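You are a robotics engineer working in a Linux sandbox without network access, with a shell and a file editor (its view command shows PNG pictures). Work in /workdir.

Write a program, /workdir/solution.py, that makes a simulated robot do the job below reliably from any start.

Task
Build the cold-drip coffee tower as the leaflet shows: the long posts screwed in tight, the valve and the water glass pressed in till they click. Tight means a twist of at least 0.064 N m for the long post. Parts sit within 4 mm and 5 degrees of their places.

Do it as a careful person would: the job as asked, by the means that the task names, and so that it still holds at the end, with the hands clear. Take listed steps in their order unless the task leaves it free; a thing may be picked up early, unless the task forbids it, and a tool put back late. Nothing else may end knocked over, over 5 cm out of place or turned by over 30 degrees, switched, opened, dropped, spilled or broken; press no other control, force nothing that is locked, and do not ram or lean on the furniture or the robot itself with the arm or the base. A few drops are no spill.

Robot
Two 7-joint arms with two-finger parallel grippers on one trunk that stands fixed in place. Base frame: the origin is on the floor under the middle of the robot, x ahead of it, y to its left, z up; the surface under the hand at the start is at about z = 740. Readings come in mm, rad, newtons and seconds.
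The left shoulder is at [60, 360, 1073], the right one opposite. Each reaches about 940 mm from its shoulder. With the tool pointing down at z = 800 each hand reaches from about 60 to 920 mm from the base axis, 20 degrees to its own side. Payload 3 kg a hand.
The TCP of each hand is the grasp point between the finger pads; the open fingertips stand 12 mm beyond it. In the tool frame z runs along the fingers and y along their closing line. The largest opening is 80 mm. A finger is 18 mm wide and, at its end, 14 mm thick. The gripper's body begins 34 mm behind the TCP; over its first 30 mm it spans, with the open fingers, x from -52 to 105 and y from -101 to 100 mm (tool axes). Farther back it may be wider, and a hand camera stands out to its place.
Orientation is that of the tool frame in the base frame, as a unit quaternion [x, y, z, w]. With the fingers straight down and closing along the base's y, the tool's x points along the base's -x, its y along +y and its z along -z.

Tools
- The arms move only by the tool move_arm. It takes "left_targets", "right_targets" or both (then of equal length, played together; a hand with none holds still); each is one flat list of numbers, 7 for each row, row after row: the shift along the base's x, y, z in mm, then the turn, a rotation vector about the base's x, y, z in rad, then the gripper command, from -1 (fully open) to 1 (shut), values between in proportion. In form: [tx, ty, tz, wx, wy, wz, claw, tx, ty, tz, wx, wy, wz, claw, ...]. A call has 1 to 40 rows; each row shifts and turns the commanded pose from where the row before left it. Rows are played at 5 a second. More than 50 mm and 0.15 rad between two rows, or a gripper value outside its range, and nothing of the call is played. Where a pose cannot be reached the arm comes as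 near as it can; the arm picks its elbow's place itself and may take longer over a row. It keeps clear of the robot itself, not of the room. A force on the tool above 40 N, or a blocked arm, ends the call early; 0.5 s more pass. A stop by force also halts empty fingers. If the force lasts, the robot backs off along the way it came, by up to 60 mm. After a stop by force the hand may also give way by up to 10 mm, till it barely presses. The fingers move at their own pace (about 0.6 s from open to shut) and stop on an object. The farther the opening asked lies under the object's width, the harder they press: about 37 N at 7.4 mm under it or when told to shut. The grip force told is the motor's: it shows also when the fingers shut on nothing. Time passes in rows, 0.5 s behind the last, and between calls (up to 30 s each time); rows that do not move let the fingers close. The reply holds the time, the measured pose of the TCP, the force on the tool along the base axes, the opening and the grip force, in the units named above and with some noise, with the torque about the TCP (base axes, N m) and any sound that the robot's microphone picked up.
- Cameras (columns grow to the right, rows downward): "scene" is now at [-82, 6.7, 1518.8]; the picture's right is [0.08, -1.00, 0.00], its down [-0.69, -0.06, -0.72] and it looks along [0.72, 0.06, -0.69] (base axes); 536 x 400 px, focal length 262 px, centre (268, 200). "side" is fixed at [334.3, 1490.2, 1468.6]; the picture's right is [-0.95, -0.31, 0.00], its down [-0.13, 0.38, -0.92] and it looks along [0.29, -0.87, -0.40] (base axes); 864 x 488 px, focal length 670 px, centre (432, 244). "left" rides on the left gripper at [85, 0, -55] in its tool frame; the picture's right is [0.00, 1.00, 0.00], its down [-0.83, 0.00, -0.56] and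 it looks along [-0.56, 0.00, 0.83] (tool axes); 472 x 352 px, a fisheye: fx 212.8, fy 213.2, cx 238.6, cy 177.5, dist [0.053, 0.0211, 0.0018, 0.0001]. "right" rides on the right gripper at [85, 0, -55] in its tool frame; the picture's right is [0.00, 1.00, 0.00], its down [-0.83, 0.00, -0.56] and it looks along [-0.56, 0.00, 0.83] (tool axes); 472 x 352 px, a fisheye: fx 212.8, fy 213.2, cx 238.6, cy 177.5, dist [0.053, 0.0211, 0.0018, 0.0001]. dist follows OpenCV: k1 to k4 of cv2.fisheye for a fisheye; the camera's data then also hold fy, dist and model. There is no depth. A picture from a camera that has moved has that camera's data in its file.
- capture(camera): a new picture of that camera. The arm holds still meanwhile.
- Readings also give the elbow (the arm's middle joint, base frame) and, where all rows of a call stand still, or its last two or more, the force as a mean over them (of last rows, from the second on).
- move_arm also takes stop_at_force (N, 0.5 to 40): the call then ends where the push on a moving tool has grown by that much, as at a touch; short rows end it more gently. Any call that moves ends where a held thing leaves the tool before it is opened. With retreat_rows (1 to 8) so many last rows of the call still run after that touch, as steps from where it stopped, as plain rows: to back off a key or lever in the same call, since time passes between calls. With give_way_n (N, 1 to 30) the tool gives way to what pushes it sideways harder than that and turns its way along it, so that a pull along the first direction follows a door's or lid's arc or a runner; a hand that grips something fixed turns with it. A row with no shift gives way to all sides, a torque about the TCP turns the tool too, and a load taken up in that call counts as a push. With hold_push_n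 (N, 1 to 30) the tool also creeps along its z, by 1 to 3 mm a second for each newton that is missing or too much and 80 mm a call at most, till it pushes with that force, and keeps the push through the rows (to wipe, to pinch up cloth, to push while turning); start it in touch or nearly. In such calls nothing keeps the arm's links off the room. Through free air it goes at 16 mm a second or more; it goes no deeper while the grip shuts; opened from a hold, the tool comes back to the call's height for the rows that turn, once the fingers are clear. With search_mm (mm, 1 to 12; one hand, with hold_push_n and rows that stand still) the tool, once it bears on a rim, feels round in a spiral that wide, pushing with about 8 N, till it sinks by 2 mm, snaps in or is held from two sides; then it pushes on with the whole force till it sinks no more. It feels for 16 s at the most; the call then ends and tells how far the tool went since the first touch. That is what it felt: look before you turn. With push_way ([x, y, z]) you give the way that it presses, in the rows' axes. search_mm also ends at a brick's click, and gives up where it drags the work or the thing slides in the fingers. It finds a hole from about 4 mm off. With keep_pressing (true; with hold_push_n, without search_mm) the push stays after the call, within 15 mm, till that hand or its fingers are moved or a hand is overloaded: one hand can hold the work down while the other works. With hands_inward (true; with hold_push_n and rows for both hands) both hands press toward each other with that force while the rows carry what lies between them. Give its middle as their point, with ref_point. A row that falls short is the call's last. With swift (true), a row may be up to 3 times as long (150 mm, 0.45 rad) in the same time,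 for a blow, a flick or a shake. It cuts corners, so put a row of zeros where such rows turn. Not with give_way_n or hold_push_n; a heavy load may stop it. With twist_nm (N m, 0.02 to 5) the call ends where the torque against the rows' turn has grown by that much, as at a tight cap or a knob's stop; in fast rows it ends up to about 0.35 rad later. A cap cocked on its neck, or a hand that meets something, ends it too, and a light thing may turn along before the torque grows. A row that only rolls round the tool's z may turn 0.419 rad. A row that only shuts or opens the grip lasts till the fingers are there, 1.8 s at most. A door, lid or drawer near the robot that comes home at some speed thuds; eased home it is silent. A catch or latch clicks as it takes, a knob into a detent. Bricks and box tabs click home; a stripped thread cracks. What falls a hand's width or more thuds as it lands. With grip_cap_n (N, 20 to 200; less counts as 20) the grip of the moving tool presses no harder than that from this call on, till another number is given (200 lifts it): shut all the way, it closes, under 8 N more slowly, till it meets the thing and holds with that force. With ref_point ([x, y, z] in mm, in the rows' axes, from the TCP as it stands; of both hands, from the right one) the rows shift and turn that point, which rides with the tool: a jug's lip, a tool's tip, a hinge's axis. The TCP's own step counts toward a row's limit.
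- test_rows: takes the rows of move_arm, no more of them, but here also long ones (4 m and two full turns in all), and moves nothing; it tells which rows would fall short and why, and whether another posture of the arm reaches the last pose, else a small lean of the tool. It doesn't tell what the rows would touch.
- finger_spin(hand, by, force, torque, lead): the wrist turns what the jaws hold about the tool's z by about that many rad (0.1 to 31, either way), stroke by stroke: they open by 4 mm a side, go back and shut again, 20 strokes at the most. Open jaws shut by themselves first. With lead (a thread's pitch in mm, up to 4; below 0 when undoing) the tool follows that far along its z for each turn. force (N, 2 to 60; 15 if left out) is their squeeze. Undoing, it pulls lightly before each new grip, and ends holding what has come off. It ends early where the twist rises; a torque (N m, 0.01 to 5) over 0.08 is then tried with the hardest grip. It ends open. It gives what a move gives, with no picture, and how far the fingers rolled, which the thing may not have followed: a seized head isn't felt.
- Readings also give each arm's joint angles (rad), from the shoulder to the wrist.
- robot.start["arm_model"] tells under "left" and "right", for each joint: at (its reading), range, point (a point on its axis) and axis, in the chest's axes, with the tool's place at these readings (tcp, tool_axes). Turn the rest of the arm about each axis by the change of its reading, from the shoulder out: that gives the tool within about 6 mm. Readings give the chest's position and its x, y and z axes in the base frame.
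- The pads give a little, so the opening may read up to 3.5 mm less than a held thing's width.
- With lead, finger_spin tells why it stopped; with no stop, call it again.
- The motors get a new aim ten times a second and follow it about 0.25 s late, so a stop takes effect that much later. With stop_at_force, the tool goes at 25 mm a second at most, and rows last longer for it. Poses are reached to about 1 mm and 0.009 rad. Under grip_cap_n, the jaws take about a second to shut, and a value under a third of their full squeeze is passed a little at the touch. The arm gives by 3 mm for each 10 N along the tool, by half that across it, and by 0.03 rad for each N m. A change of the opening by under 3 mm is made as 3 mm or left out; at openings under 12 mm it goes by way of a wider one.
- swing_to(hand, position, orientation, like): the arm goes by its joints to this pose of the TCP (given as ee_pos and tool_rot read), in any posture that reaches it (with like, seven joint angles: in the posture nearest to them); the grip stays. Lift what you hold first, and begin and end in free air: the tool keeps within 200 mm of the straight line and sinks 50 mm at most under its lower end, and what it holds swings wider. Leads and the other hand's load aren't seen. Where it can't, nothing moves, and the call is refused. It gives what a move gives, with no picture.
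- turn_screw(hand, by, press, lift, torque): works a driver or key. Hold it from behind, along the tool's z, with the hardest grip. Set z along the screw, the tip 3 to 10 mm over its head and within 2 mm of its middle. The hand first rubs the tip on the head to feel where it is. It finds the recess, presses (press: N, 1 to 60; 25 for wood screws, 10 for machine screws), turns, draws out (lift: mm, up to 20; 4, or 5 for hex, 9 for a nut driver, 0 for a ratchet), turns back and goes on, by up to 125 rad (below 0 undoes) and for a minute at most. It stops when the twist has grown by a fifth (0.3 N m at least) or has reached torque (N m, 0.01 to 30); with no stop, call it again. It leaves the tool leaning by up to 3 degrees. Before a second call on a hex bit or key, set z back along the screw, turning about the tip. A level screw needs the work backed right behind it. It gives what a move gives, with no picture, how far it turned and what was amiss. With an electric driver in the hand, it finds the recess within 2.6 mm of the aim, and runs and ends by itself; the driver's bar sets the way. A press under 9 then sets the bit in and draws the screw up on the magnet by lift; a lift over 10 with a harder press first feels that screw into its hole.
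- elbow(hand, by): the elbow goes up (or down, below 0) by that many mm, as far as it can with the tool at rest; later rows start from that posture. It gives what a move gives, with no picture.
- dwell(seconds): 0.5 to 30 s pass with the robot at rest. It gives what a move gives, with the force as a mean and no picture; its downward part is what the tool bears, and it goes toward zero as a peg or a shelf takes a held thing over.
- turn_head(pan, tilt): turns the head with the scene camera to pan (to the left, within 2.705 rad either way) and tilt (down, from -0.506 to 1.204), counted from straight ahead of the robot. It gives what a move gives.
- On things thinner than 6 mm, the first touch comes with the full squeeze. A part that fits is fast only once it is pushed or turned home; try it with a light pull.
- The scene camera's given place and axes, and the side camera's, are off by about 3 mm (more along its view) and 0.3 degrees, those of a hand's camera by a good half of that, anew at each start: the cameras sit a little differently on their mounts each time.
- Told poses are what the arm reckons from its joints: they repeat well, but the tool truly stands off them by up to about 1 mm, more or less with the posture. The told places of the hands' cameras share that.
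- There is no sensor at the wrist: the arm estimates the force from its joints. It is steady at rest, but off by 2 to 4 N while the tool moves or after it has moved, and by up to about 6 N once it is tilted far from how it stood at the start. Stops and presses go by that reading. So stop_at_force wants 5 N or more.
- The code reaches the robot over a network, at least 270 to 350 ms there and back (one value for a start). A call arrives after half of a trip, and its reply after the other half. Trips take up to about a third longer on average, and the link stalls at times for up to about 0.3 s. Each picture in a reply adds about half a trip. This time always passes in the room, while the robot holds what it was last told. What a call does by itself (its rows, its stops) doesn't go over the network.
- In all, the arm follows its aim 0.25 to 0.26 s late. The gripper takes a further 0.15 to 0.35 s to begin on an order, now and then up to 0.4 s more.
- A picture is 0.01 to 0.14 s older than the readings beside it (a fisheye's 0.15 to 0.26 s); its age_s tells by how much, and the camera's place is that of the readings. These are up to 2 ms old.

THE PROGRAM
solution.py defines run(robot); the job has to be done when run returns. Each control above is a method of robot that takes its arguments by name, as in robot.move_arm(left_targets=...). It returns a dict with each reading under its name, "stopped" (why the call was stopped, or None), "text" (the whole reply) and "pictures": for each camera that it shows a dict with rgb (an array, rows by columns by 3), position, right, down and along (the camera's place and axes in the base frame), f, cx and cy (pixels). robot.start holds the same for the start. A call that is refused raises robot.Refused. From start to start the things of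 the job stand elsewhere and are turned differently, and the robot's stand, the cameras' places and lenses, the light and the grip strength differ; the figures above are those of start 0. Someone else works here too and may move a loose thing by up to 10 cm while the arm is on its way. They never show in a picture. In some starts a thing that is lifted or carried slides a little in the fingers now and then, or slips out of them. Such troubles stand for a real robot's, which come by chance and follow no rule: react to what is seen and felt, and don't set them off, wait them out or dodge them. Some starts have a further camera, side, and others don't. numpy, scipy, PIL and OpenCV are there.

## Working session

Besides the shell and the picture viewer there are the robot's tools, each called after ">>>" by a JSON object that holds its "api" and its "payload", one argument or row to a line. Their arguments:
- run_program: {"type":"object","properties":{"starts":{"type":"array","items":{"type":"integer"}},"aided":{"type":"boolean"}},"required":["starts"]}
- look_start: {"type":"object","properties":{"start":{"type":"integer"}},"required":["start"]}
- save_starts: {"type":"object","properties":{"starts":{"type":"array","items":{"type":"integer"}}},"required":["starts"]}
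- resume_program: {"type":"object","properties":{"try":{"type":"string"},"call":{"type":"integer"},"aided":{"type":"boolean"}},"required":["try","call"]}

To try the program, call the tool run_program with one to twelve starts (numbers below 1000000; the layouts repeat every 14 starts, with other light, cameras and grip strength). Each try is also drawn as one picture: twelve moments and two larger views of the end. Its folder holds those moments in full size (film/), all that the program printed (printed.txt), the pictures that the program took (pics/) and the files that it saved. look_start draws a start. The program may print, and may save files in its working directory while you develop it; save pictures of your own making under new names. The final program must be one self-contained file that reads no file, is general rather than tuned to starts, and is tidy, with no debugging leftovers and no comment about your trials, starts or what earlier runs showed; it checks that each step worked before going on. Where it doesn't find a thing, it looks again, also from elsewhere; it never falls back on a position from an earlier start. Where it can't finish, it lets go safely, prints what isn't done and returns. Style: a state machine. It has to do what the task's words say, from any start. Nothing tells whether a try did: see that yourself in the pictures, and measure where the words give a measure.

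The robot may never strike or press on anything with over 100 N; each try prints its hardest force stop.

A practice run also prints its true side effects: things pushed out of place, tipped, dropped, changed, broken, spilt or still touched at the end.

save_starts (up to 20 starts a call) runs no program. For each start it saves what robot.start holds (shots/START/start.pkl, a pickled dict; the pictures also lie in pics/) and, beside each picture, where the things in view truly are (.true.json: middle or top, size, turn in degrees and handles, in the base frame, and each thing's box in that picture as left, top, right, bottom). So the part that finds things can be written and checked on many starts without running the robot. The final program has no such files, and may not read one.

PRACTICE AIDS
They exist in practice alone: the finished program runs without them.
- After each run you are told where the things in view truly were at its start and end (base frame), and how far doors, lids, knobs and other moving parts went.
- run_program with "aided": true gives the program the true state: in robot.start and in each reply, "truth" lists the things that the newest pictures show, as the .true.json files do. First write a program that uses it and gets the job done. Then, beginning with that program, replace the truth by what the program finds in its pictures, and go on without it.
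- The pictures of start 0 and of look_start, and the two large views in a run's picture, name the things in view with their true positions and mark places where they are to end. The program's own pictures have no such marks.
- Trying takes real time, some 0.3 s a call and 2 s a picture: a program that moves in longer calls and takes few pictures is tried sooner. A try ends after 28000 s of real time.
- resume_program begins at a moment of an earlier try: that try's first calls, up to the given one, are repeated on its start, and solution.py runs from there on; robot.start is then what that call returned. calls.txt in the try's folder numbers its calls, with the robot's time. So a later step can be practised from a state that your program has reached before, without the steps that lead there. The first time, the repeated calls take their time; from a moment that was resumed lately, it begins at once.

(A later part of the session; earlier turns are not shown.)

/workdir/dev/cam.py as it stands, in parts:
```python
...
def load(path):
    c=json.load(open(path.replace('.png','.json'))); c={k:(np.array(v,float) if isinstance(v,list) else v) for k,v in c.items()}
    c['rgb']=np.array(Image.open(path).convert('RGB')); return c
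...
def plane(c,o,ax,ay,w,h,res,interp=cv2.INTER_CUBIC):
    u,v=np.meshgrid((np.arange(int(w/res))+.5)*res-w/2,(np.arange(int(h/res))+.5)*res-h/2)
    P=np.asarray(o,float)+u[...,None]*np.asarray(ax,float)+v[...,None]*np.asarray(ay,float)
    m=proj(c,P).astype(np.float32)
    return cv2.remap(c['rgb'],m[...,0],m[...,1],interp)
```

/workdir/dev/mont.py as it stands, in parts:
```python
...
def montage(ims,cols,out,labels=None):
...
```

View /workdir/v/a.png

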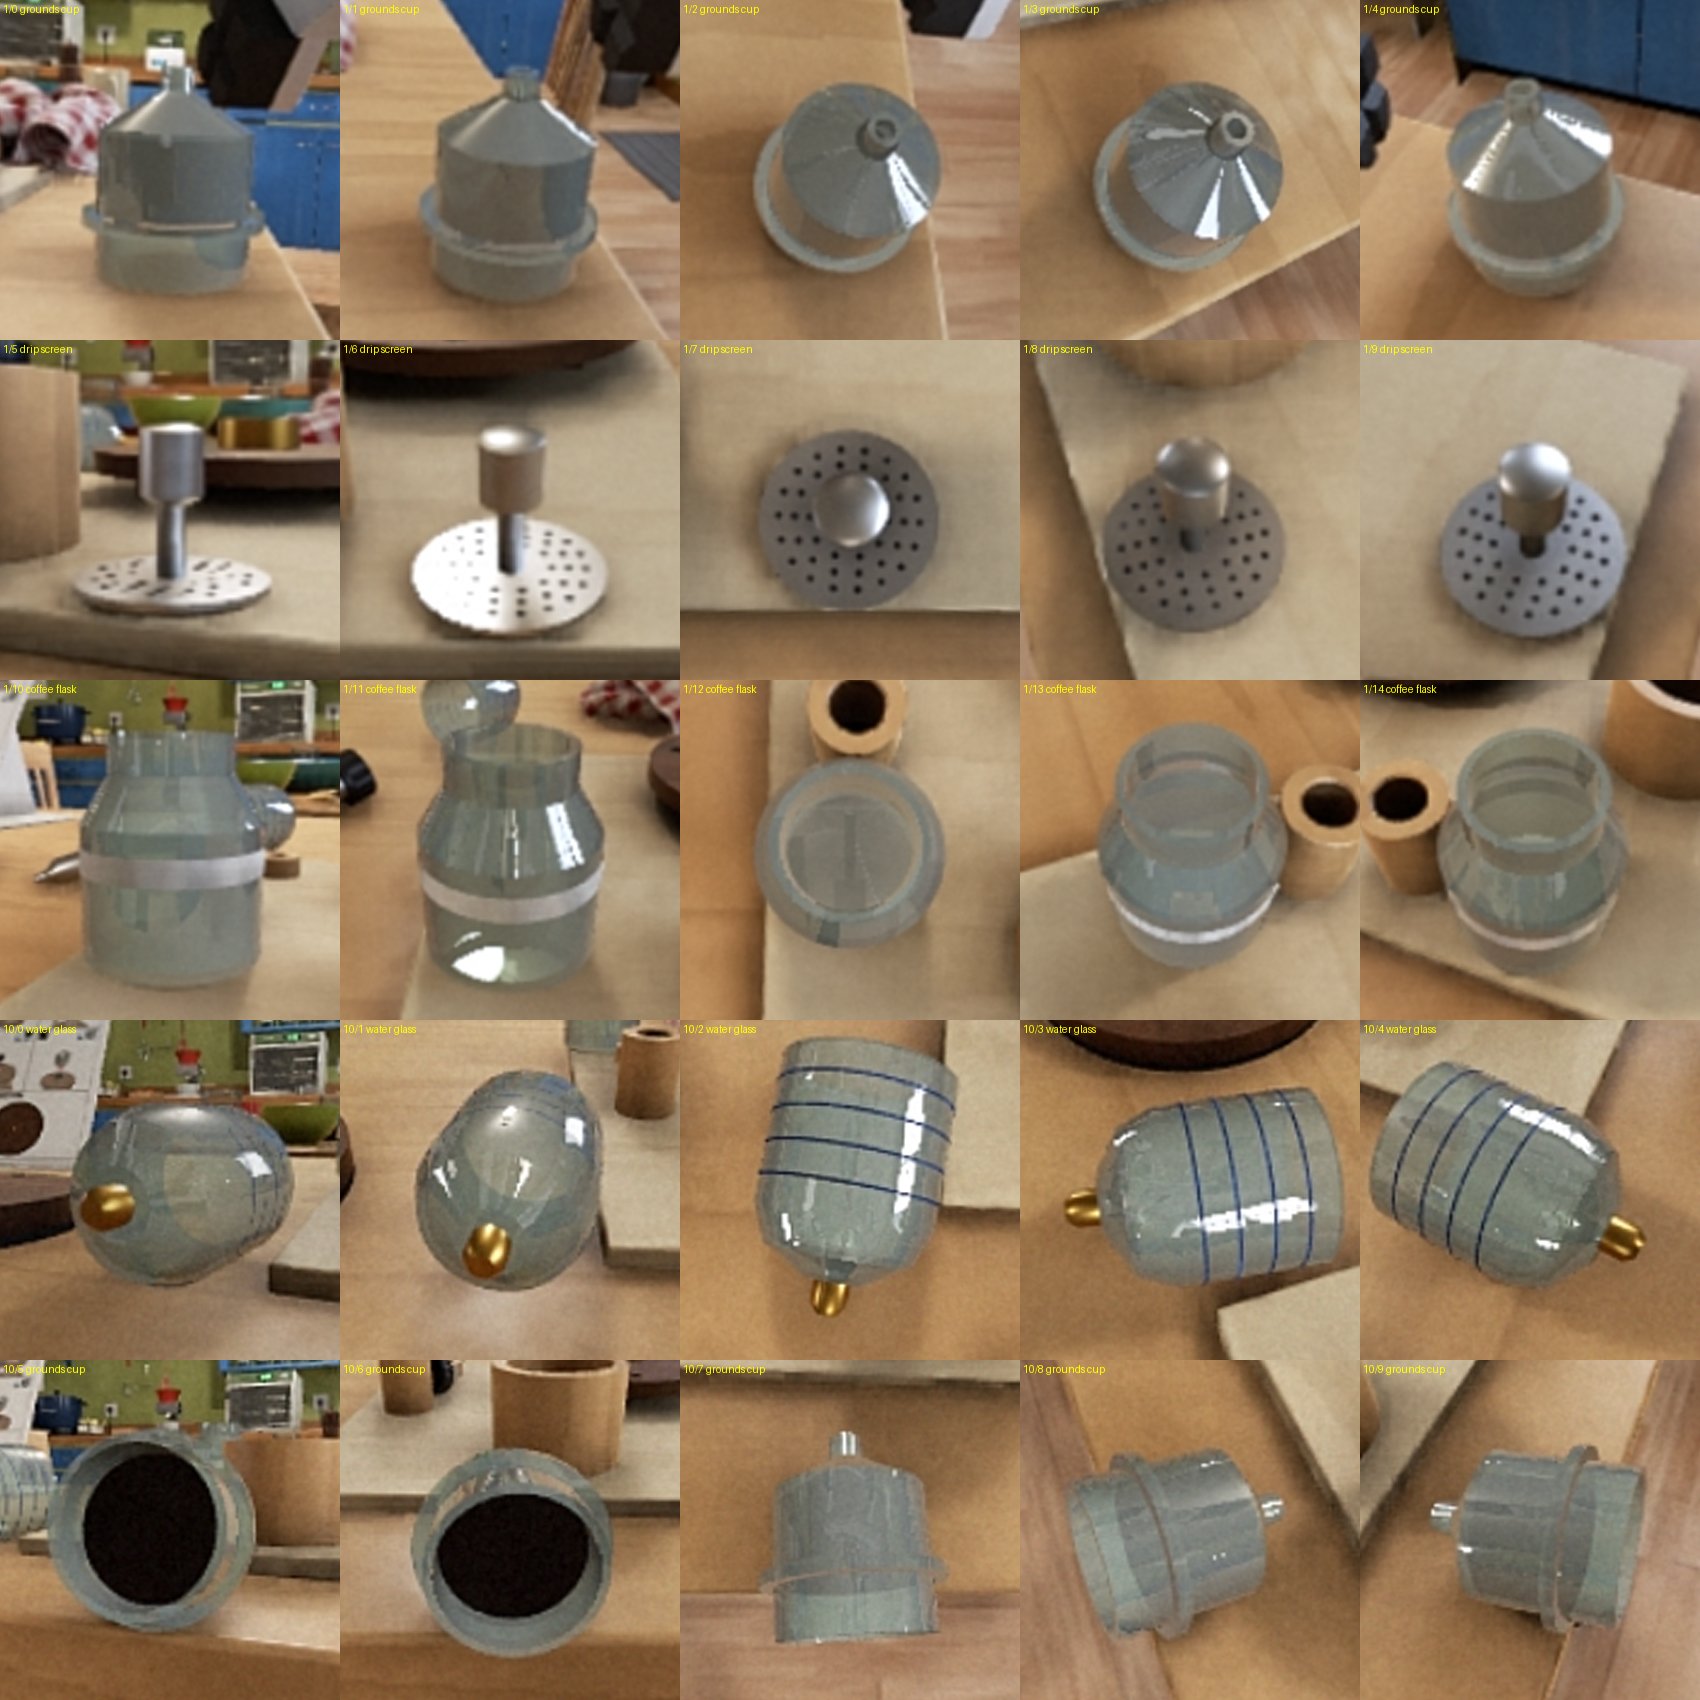

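View /workdir/v/b.png

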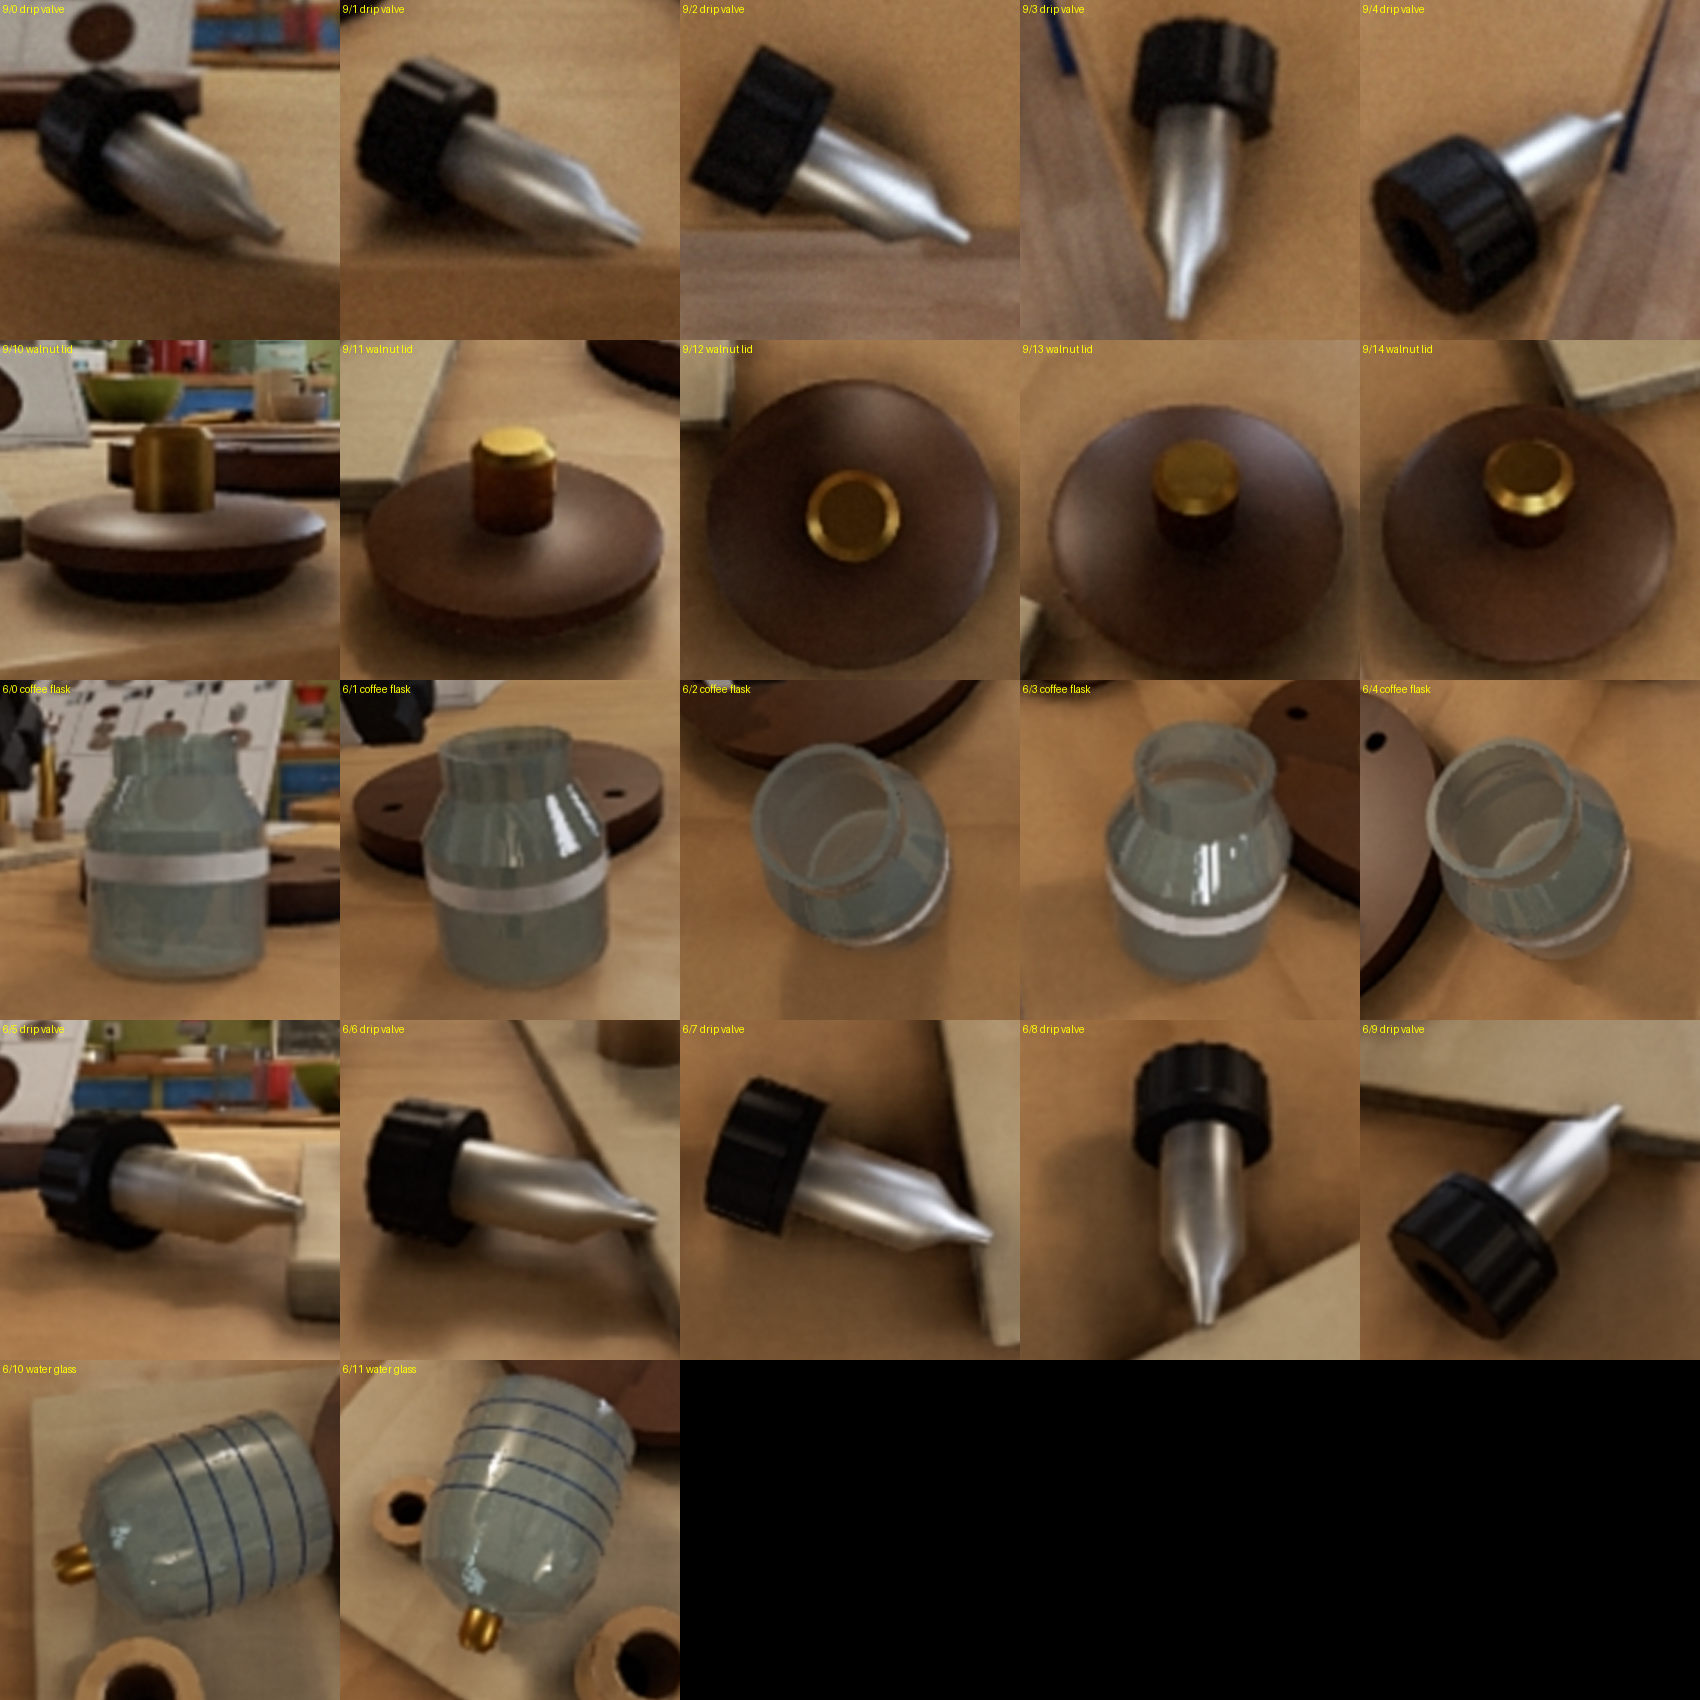

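```bash
cd /workdir; python3 - <<'EOF'
import sys; sys.path.insert(0,'dev')
from cam import *; from mont import *
P=pickle.load(open('runs/008_start1/pics.pkl','rb'))
print([t for t in P[0]['truth'] if t['name']=='grounds cup'])
ims=[]
for s,c in [(1,[618,-439,773]),(3,[620,-234,783]),(7,[661,-403,773]),(11,[676,-410,783])]:
  P=pickle.load(open(f'runs/006_start{s}/pics.pkl','rb'))
  for i in (2,4,6):
    p=P[i]; t=np.array(c,float); d=t-p['position']; d/=np.linalg.norm(d)
    ax=-p['right']+d*(p['right']@d); ax/=np.linalg.norm(ax); ay=np.cross(d,ax)
    ims.append(plane(p,t,ax,ay,130,130,.5))
montage(ims,6,'v/a.png')
EOF
cat runs/008_start1/calls.txt | head -8; ls runs/008_start1/film
```

```text
[{'name': 'grounds cup', 'centre': [663.0, -488.0, 773.0], 'size': [59.0, 59.0, 66.0], 'yaw': 13.0, 'tilt': 180, 'foot_top_z': [740.0, 806.0]}]
1 2.5 s move_arm
2 3.5 s move_arm
3 6.8 s swing_to
4 8.6 s move_arm
5 9.9 s dwell
6 10.2 s capture
7 12.3 s move_arm
8 16.3 s swing_to
00_0s.png
01_12s.png
02_18s.png
03_30s.png
04_38s.png
05_57s.png
06_65s.png
07_81s.png
08_88s.png
09_103s.png
10_109s.png
11_121s.png
```

View /workdir/v/a.png

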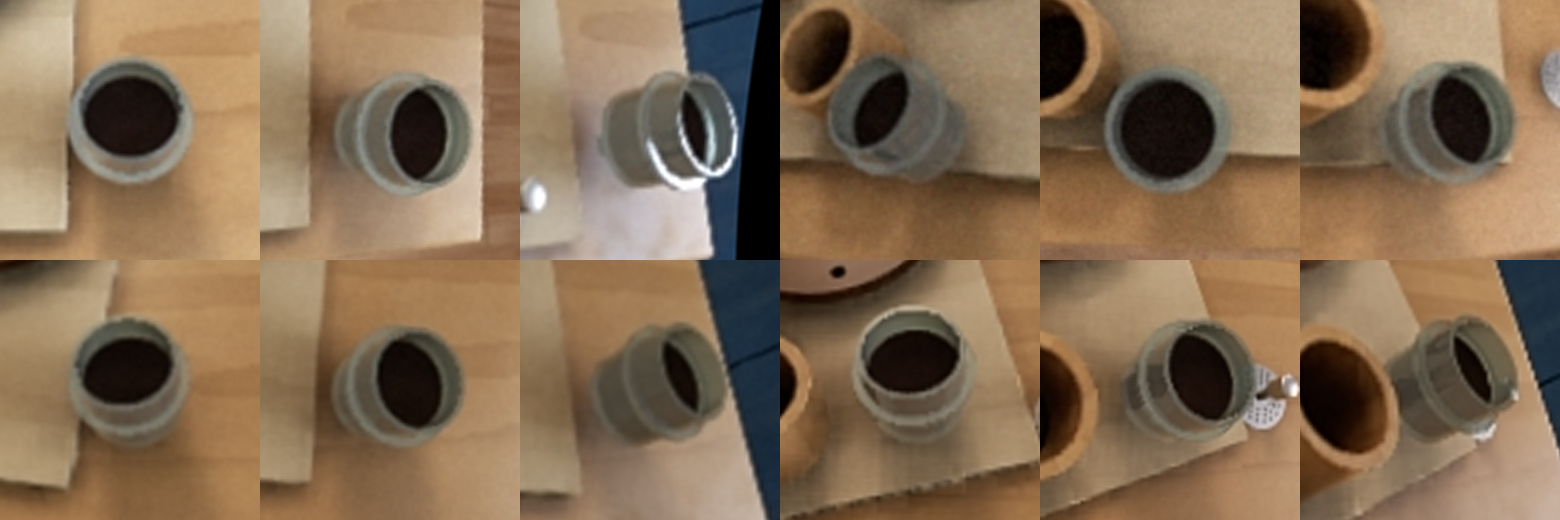

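```bash
cd /workdir && ls -la . dev runs && cat dev/lib0.py dev/kin.py dev/lib1.py dev/cam.py dev/truth.py dev/mont.py
```

```text
.:
total 48
drwxr-xr-x  8 agent agent 4096 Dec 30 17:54 .
drwxr-xr-x 22 root  root  4096 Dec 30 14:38 ..
drwxr-xr-x  2 agent agent 4096 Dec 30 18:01 dev
drwxr-xr-x  2 agent agent 4096 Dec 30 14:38 pics
drwxr-xr-x 22 agent agent 4096 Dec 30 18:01 runs
drwxr-xr-x 28 agent agent 4096 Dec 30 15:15 shots
-rw-r--r--  1 agent agent 9818 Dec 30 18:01 solution.py
drwxr-xr-x  3 agent agent 4096 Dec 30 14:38 start0
drwxr-xr-x  2 agent agent 4096 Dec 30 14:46 v

dev:
total 60
drwxr-xr-x 2 agent agent 4096 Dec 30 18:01 .
drwxr-xr-x 8 agent agent 4096 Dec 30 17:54 ..
-rw-r--r-- 1 agent agent 1586 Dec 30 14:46 cam.py
-rw-r--r-- 1 agent agent  563 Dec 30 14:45 e1.py
-rw-r--r-- 1 agent agent 1480 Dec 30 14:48 e2.py
-rw-r--r-- 1 agent agent 1743 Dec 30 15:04 e3.py
-rw-r--r-- 1 agent agent  406 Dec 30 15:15 e4.py
-rw-r--r-- 1 agent agent 1144 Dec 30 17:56 e5.py
-rw-r--r-- 1 agent agent 1725 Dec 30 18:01 e6.py
-rw-r--r-- 1 agent agent 3741 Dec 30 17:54 kin.py
-rw-r--r-- 1 agent agent 2663 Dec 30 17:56 lib0.py
-rw-r--r-- 1 agent agent 1689 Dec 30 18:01 lib1.py
-rw-r--r-- 1 agent agent  448 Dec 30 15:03 mont.py
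-rw-r--r-- 1 agent agent 1037 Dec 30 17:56 t_kin.py
-rw-r--r-- 1 agent agent  277 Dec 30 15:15 truth.py

runs:
total 88
drwxr-xr-x 22 agent agent 4096 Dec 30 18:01 .
drwxr-xr-x  8 agent agent 4096 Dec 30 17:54 ..
drwxr-xr-x  4 agent agent 4096 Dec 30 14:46 002_start0
drwxr-xr-x  4 agent agent 4096 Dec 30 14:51 003_start0
drwxr-xr-x  4 agent agent 4096 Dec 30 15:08 004_start0
drwxr-xr-x  4 agent agent 4096 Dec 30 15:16 006_start0
drwxr-xr-x  4 agent agent 4096 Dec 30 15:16 006_start1
drwxr-xr-x  4 agent agent 4096 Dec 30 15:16 006_start10
drwxr-xr-x  4 agent agent 4096 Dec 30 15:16 006_start11
drwxr-xr-x  4 agent agent 4096 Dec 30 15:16 006_start2
drwxr-xr-x  4 agent agent 4096 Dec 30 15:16 006_start3
drwxr-xr-x  4 agent agent 4096 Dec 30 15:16 006_start4
drwxr-xr-x  4 agent agent 4096 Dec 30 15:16 006_start5
drwxr-xr-x  4 agent agent 4096 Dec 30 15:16 006_start6
drwxr-xr-x  4 agent agent 4096 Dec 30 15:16 006_start7
drwxr-xr-x  4 agent agent 4096 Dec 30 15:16 006_start8
drwxr-xr-x  4 agent agent 4096 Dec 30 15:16 006_start9
drwxr-xr-x  4 agent agent 4096 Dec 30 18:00 007_start6
drwxr-xr-x  4 agent agent 4096 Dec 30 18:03 008_start1
drwxr-xr-x  4 agent agent 4096 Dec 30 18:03 008_start10
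drwxr-xr-x  4 agent agent 4096 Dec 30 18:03 008_start6
drwxr-xr-x  4 agent agent 4096 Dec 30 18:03 008_start9
import numpy as np, math, pickle, time, os
from scipy.spatial.transform import Rotation as Rot
def unit(v):
    v=np.asarray(v,float); return v/np.linalg.norm(v)
DOWN=np.array([[-1.,0,0],[0,1,0],[0,0,-1]])
def Rz(a): return Rot.from_rotvec([0,0,a]).as_matrix()
def RV(v): return Rot.from_rotvec(v).as_matrix()
CAM_P=np.array([85.,0,-55]); CAM_ALONG=unit([-0.5625,0,0.8268]); CAM_RIGHT=np.array([0,1.,0]); CAM_DOWN=np.cross(CAM_ALONG,CAM_RIGHT)
class Bot:
    def __init__(s,robot):
        s.r=robot; s.last=robot.start; s.claw={'left':-1,'right':-1}; s.pics=[]
    def pose(s,h):
        return np.array(s.last[h+'_ee_pos'],float), Rot.from_quat(s.last[h+'_tool_rot']).as_matrix()
    def call(s,name,**k):
        r=getattr(s.r,name)(**k)
        if 'left_ee_pos' in r: s.last=r
        return r
    def rows(s,h,p,R,step=45,ang=0.14,claw=None):
        p0,R0=s.pose(h)
        d=np.asarray(p,float)-p0; w=Rot.from_matrix(R@R0.T).as_rotvec()
        n=max(1,int(math.ceil(max(np.linalg.norm(d)/step,np.linalg.norm(w)/ang))))
        c=s.claw[h] if claw is None else claw
        return [list(d/n)+list(w/n)+[c]]*n
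    def go(s,h,p,R,step=45,ang=0.14,claw=None,**k):
        if claw is not None: s.claw[h]=claw
        rows=s.rows(h,p,R,step,ang)
        for i in range(0,len(rows),40):
            r=s.call('move_arm',**{h+'_targets':[float(x) for row in rows[i:i+40] for x in row]},**k)
            if r['stopped']: print('stopped',r['stopped']); break
        q,Q=s.pose(h)
        e=np.linalg.norm(q-p); a=Rot.from_matrix(Q@R.T).magnitude()
        if e>2 or a>0.02: print('off',h,np.round(p),np.round(q-p,1),round(a,3))
        return r
    def cam_pose(s,target,along,dist,right=(0,1,0)):
        along=unit(along); right=np.asarray(right,float); right=unit(right-along*(right@along)); down=np.cross(along,right)
        R=np.c_[right,down,along]@np.c_[CAM_RIGHT,CAM_DOWN,CAM_ALONG].T
        return np.asarray(target,float)-along*dist-R@CAM_P, R
    def snap(s,cam,tag=''):
        r=s.call('capture',camera=cam); pic=r['pictures'][cam]
        pic=dict(pic); pic['tag']=tag; pic['cam']=cam; pic['truth']=r.get('truth'); pic['read']={k:v for k,v in s.last.items() if k not in('pictures','truth','arm_model')}
        s.pics.append(pic); return pic
    def save(s,name='pics.pkl'):
        pickle.dump(s.pics,open(name,'wb'))
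    def go2(s,pl,Rl,pr,Rr):
        a=s.rows('left',pl,Rl); b=s.rows('right',pr,Rr); n=max(len(a),len(b))
        f=lambda r:[float(x*len(r)/n) for x in r[0][:6]]+[r[0][6]]
        r=s.call('move_arm',left_targets=f(a)*n+[0]*6+[a[0][6]],right_targets=f(b)*n+[0]*6+[b[0][6]])
        if r['stopped']: print('stopped',r['stopped'])
def turn(axis, angle):
    """Rotation matrices about one unit axis, for an array of angles."""
    k = np.array([[0, -axis[2], axis[1]], [axis[2], 0, -axis[0]], [-axis[1], axis[0], 0]])
    angle = np.asarray(angle, float)[..., None, None]
    return np.eye(3) + np.sin(angle) * k + (1 - np.cos(angle)) * (k @ k)


def mul(R, v):
    return (R @ np.asarray(v, float)[..., None])[..., 0]


def angle_about(axis, u, v):
    """The turn about axis that takes u towards v."""
    return np.arctan2(np.cross(u, v) @ axis, (u * v).sum(-1) - (u @ axis) * (v @ axis))


def two_turns(a, b, u, v, sign):
    """Angles with turn(a) turn(b) u = v, and whether there are any."""
    c, n = a @ b, np.cross(a, b)
    x = (c * (u @ b) - v @ a) / (c * c - 1)
    y = (c * (v @ a) - u @ b) / (c * c - 1)
    rest = ((u * u).sum(-1) - x * x - y * y - 2 * x * y * c) / (n @ n)
    mid = x[..., None] * a + y[..., None] * b + (sign * np.sqrt(np.maximum(rest, 0)))[..., None] * n
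    return angle_about(a, mid, v), angle_about(b, u, mid), rest >= 0


class Arm:
    """Kinematics of one arm: a ball shoulder, an elbow, a two-axis wrist and the tool's roll."""

    def __init__(self, model, chest, chest_axes):
        C = np.array(chest_axes, float).T
        self.at = np.array(model['at'])
        self.low, self.high = np.array(model['range']).T
        self.point = np.array(model['point']) @ C.T + chest
        self.axis = np.array([unit(a) for a in model['axis']]) @ C.T
        self.tcp = C @ model['tcp'] + chest
        self.tool = Rot.from_matrix(C @ np.array(model['tool_axes']).T).as_matrix()
        self.shoulder = self.point[0]

    def forward(self, q):
        """TCP, tool axes and the joints' points for joint angles (..., 7)."""
        q = np.asarray(q, float) - self.at
        R, t, points = np.eye(3), np.zeros(q.shape[:-1] + (3,)), []
        for i in range(7):
            points.append(mul(R, self.point[i]) + t)
            R = R @ turn(self.axis[i], q[..., i])
            t = points[-1] - mul(R, self.point[i])
        return mul(R, self.tcp) + t, R @ self.tool, np.stack(points, -2)

    def inverse(self, p, R, rolls):
        """Joint angles (..., n, 7) for poses (...) at each of the last joint's angles; nan where none."""
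        ax, pt, s, w = self.axis, self.point, self.shoulder, self.point[4]
        rolls = np.asarray(rolls, float)
        branch = np.array([[1, 1], [1, -1], [-1, 1], [-1, -1]]).repeat(rolls.shape[-1], 0)
        d7 = np.tile(rolls, 4) - self.at[6]
        G = (R @ self.tool.T)[..., None, :, :]
        R6 = G @ turn(ax[6], -d7)
        flange = p[..., None, :] + mul(G, pt[6] - self.tcp)
        wrist = flange + mul(R6, w - pt[6])
        u, v = w - pt[3], s - pt[3]
        cos = (u @ u + v @ v - ((wrist - s) ** 2).sum(-1)) / (2 * norm(u) * norm(v))
        bend = angle_about(ax[3], u, v)
        d4 = bend - np.sign(bend) * np.arccos(np.clip(cos, -1, 1))
        R4 = turn(ax[3], d4)
        back = pt[3] + mul(R4.swapaxes(-1, -2), v) - w
        d5, d6, ok5 = two_turns(ax[4], ax[5], mul(R6.swapaxes(-1, -2), s - wrist), back, branch[:, 0])
        R3 = R6 @ (R4 @ turn(ax[4], d5) @ turn(ax[5], d6)).swapaxes(-1, -2)
        upper = mul(R3, ax[2])
        d1, d2, ok1 = two_turns(ax[0], ax[1], np.broadcast_to(ax[2], upper.shape), upper, branch[:, 1])
        d3 = angle_about(ax[2], ax[1], mul((turn(ax[0], d1) @ turn(ax[1], d2)).swapaxes(-1, -2) @ R3, ax[1]))
        q = np.stack(np.broadcast_arrays(d1, d2, d3, d4, d5, d6, d7), -1) + self.at
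        mid = (self.low + self.high) / 2
        q = (q - mid + np.pi) % (2 * np.pi) - np.pi + mid
        ok = (np.abs(cos) <= 1) & ok5 & ok1 & (q > self.low).all(-1) & (q < self.high).all(-1)
        return np.where(ok[..., None], q, np.nan)
from numpy.linalg import norm
def setup(robot):
    b=Bot(robot); st=robot.start
    b.arm={h:Arm(st['arm_model'][h],np.array(st['chest position']),st['chest axes']) for h in('left','right')}
    return b
def posture(b,h,p,R):
    a=b.arm[h]; Q=a.inverse(np.array(p,float),R,np.linspace(-3.6,2.05,114)); Q=Q[np.isfinite(Q[:,0])]
    if not len(Q): return None
    pts=a.forward(Q)[2]; m=np.minimum(Q-a.low,a.high-Q)
    cost=(np.maximum(0.5-m,0)**2).sum(-1)*8+(Q[:,2]-0.3)**2+0.2*Q[:,0]**2+0.1*np.abs(Q-b.last[h+'_joint angles']).sum(-1)
    return Q[np.argmin(cost)]
def swing(b,h,p,R):
    q=posture(b,h,p,R); t0=b.last['time']
    if q is None: print('no ik',p); return False
    try: r=b.call('swing_to',hand=h,position=[float(x) for x in p],orientation=[float(x) for x in Rot.from_matrix(R).as_quat()],like=[float(x) for x in q])
    except b.r.Refused as e: print('refused',e); return False
    P,Q=b.pose(h)
    if r['stopped'] or norm(P-p)>2: print('swing',round(r['time']-t0,1),r['stopped'],np.round(P-p,1),round(Rot.from_matrix(Q@R.T).magnitude(),3),np.round(q,2),np.round(np.array(r[h+'_joint angles'])-q,2))
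    return True
def show(tag,r,h='left'):
    L=[l.replace(h+'_','') for l in r['text'].split('\n') if not l.startswith(('right' if h=='left' else 'left','chest','head','truth','stopped')) and 'elbow' not in l and 'joint' not in l]
    print('##',tag,'|',r['stopped'],'|',' ; '.join(L))
def rows(b,h,n,d,w=(0,0,0),**k):
    return b.call('move_arm',**{h+'_targets':[float(x) for x in (list(d)+list(w)+[b.claw[h]])*n]},**k)
def tr(b,name,cam='side'):
    for t in b.snap(cam)['truth']:
        if t['name'] in name: print('   ',t['name'],t['centre'],t['yaw'],t['tilt'])
import numpy as np, json, cv2
from PIL import Image
def load(path):
    c=json.load(open(path.replace('.png','.json'))); c={k:(np.array(v,float) if isinstance(v,list) else v) for k,v in c.items()}
    c['rgb']=np.array(Image.open(path).convert('RGB')); return c
def proj(c,P):
    P=np.asarray(P,float)-c['position']; x=P@c['right']; y=P@c['down']; z=P@c['along']
    if c.get('model')=='fisheye':
        r=np.hypot(x,y); t=np.arctan2(r,z); k=c['dist']; t2=t*t
        td=t*(1+t2*(k[0]+t2*(k[1]+t2*(k[2]+t2*k[3])))); s=td/np.maximum(r,1e-9)
        return np.stack([c['cx']+c['f']*x*s,c['cy']+c['fy']*y*s],-1)
    return np.stack([c['cx']+c['f']*x/z,c['cy']+c['f']*y/z],-1)
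def ray(c,uv):
    uv=np.asarray(uv,float); x=(uv[...,0]-c['cx'])/c['f']; y=(uv[...,1]-c['cy'])/c.get('fy',c['f'])
    if c.get('model')=='fisheye':
        td=np.hypot(x,y); t=td.copy(); k=c['dist']
        for _ in range(8):
            t2=t*t; f=t*(1+t2*(k[0]+t2*(k[1]+t2*(k[2]+t2*k[3]))))-td
            t=t-f/(1+t2*(3*k[0]+t2*(5*k[1]+t2*(7*k[2]+t2*9*k[3]))))
        s=np.sin(t)/np.maximum(td,1e-9); x=x*s;y=y*s;z=np.cos(t)
    else: z=np.ones_like(x)
    d=x[...,None]*c['right']+y[...,None]*c['down']+z[...,None]*c['along']
    return d/np.linalg.norm(d,axis=-1,keepdims=True)
def plane(c,o,ax,ay,w,h,res,interp=cv2.INTER_CUBIC):
    u,v=np.meshgrid((np.arange(int(w/res))+.5)*res-w/2,(np.arange(int(h/res))+.5)*res-h/2)
    P=np.asarray(o,float)+u[...,None]*np.asarray(ax,float)+v[...,None]*np.asarray(ay,float)
    m=proj(c,P).astype(np.float32)
    return cv2.remap(c['rgb'],m[...,0],m[...,1],interp)
import json
def truth(s):
    T={}
    for c in ['side','scene','right','left']:
        try: d=json.load(open(f'/workdir/shots/{s}/pics/000_{c}.true.json'))
        except: continue
        for t in d['things']: T[(t['name'],tuple(t['centre']))]=t
    return list(T.values())
import sys,pickle,numpy as np
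from PIL import Image, ImageDraw
def montage(ims,cols,out,labels=None):
    w=max(i.shape[1] for i in ims);h=max(i.shape[0] for i in ims)
    W=Image.new('RGB',(w*cols,h*((len(ims)+cols-1)//cols)))
    d=ImageDraw.Draw(W)
    for k,i in enumerate(ims):
        W.paste(Image.fromarray(i),((k%cols)*w,(k//cols)*h))
        if labels: d.text(((k%cols)*w+3,(k//cols)*h+3),str(labels[k]),fill=(255,255,0))
    W.save(out)
```

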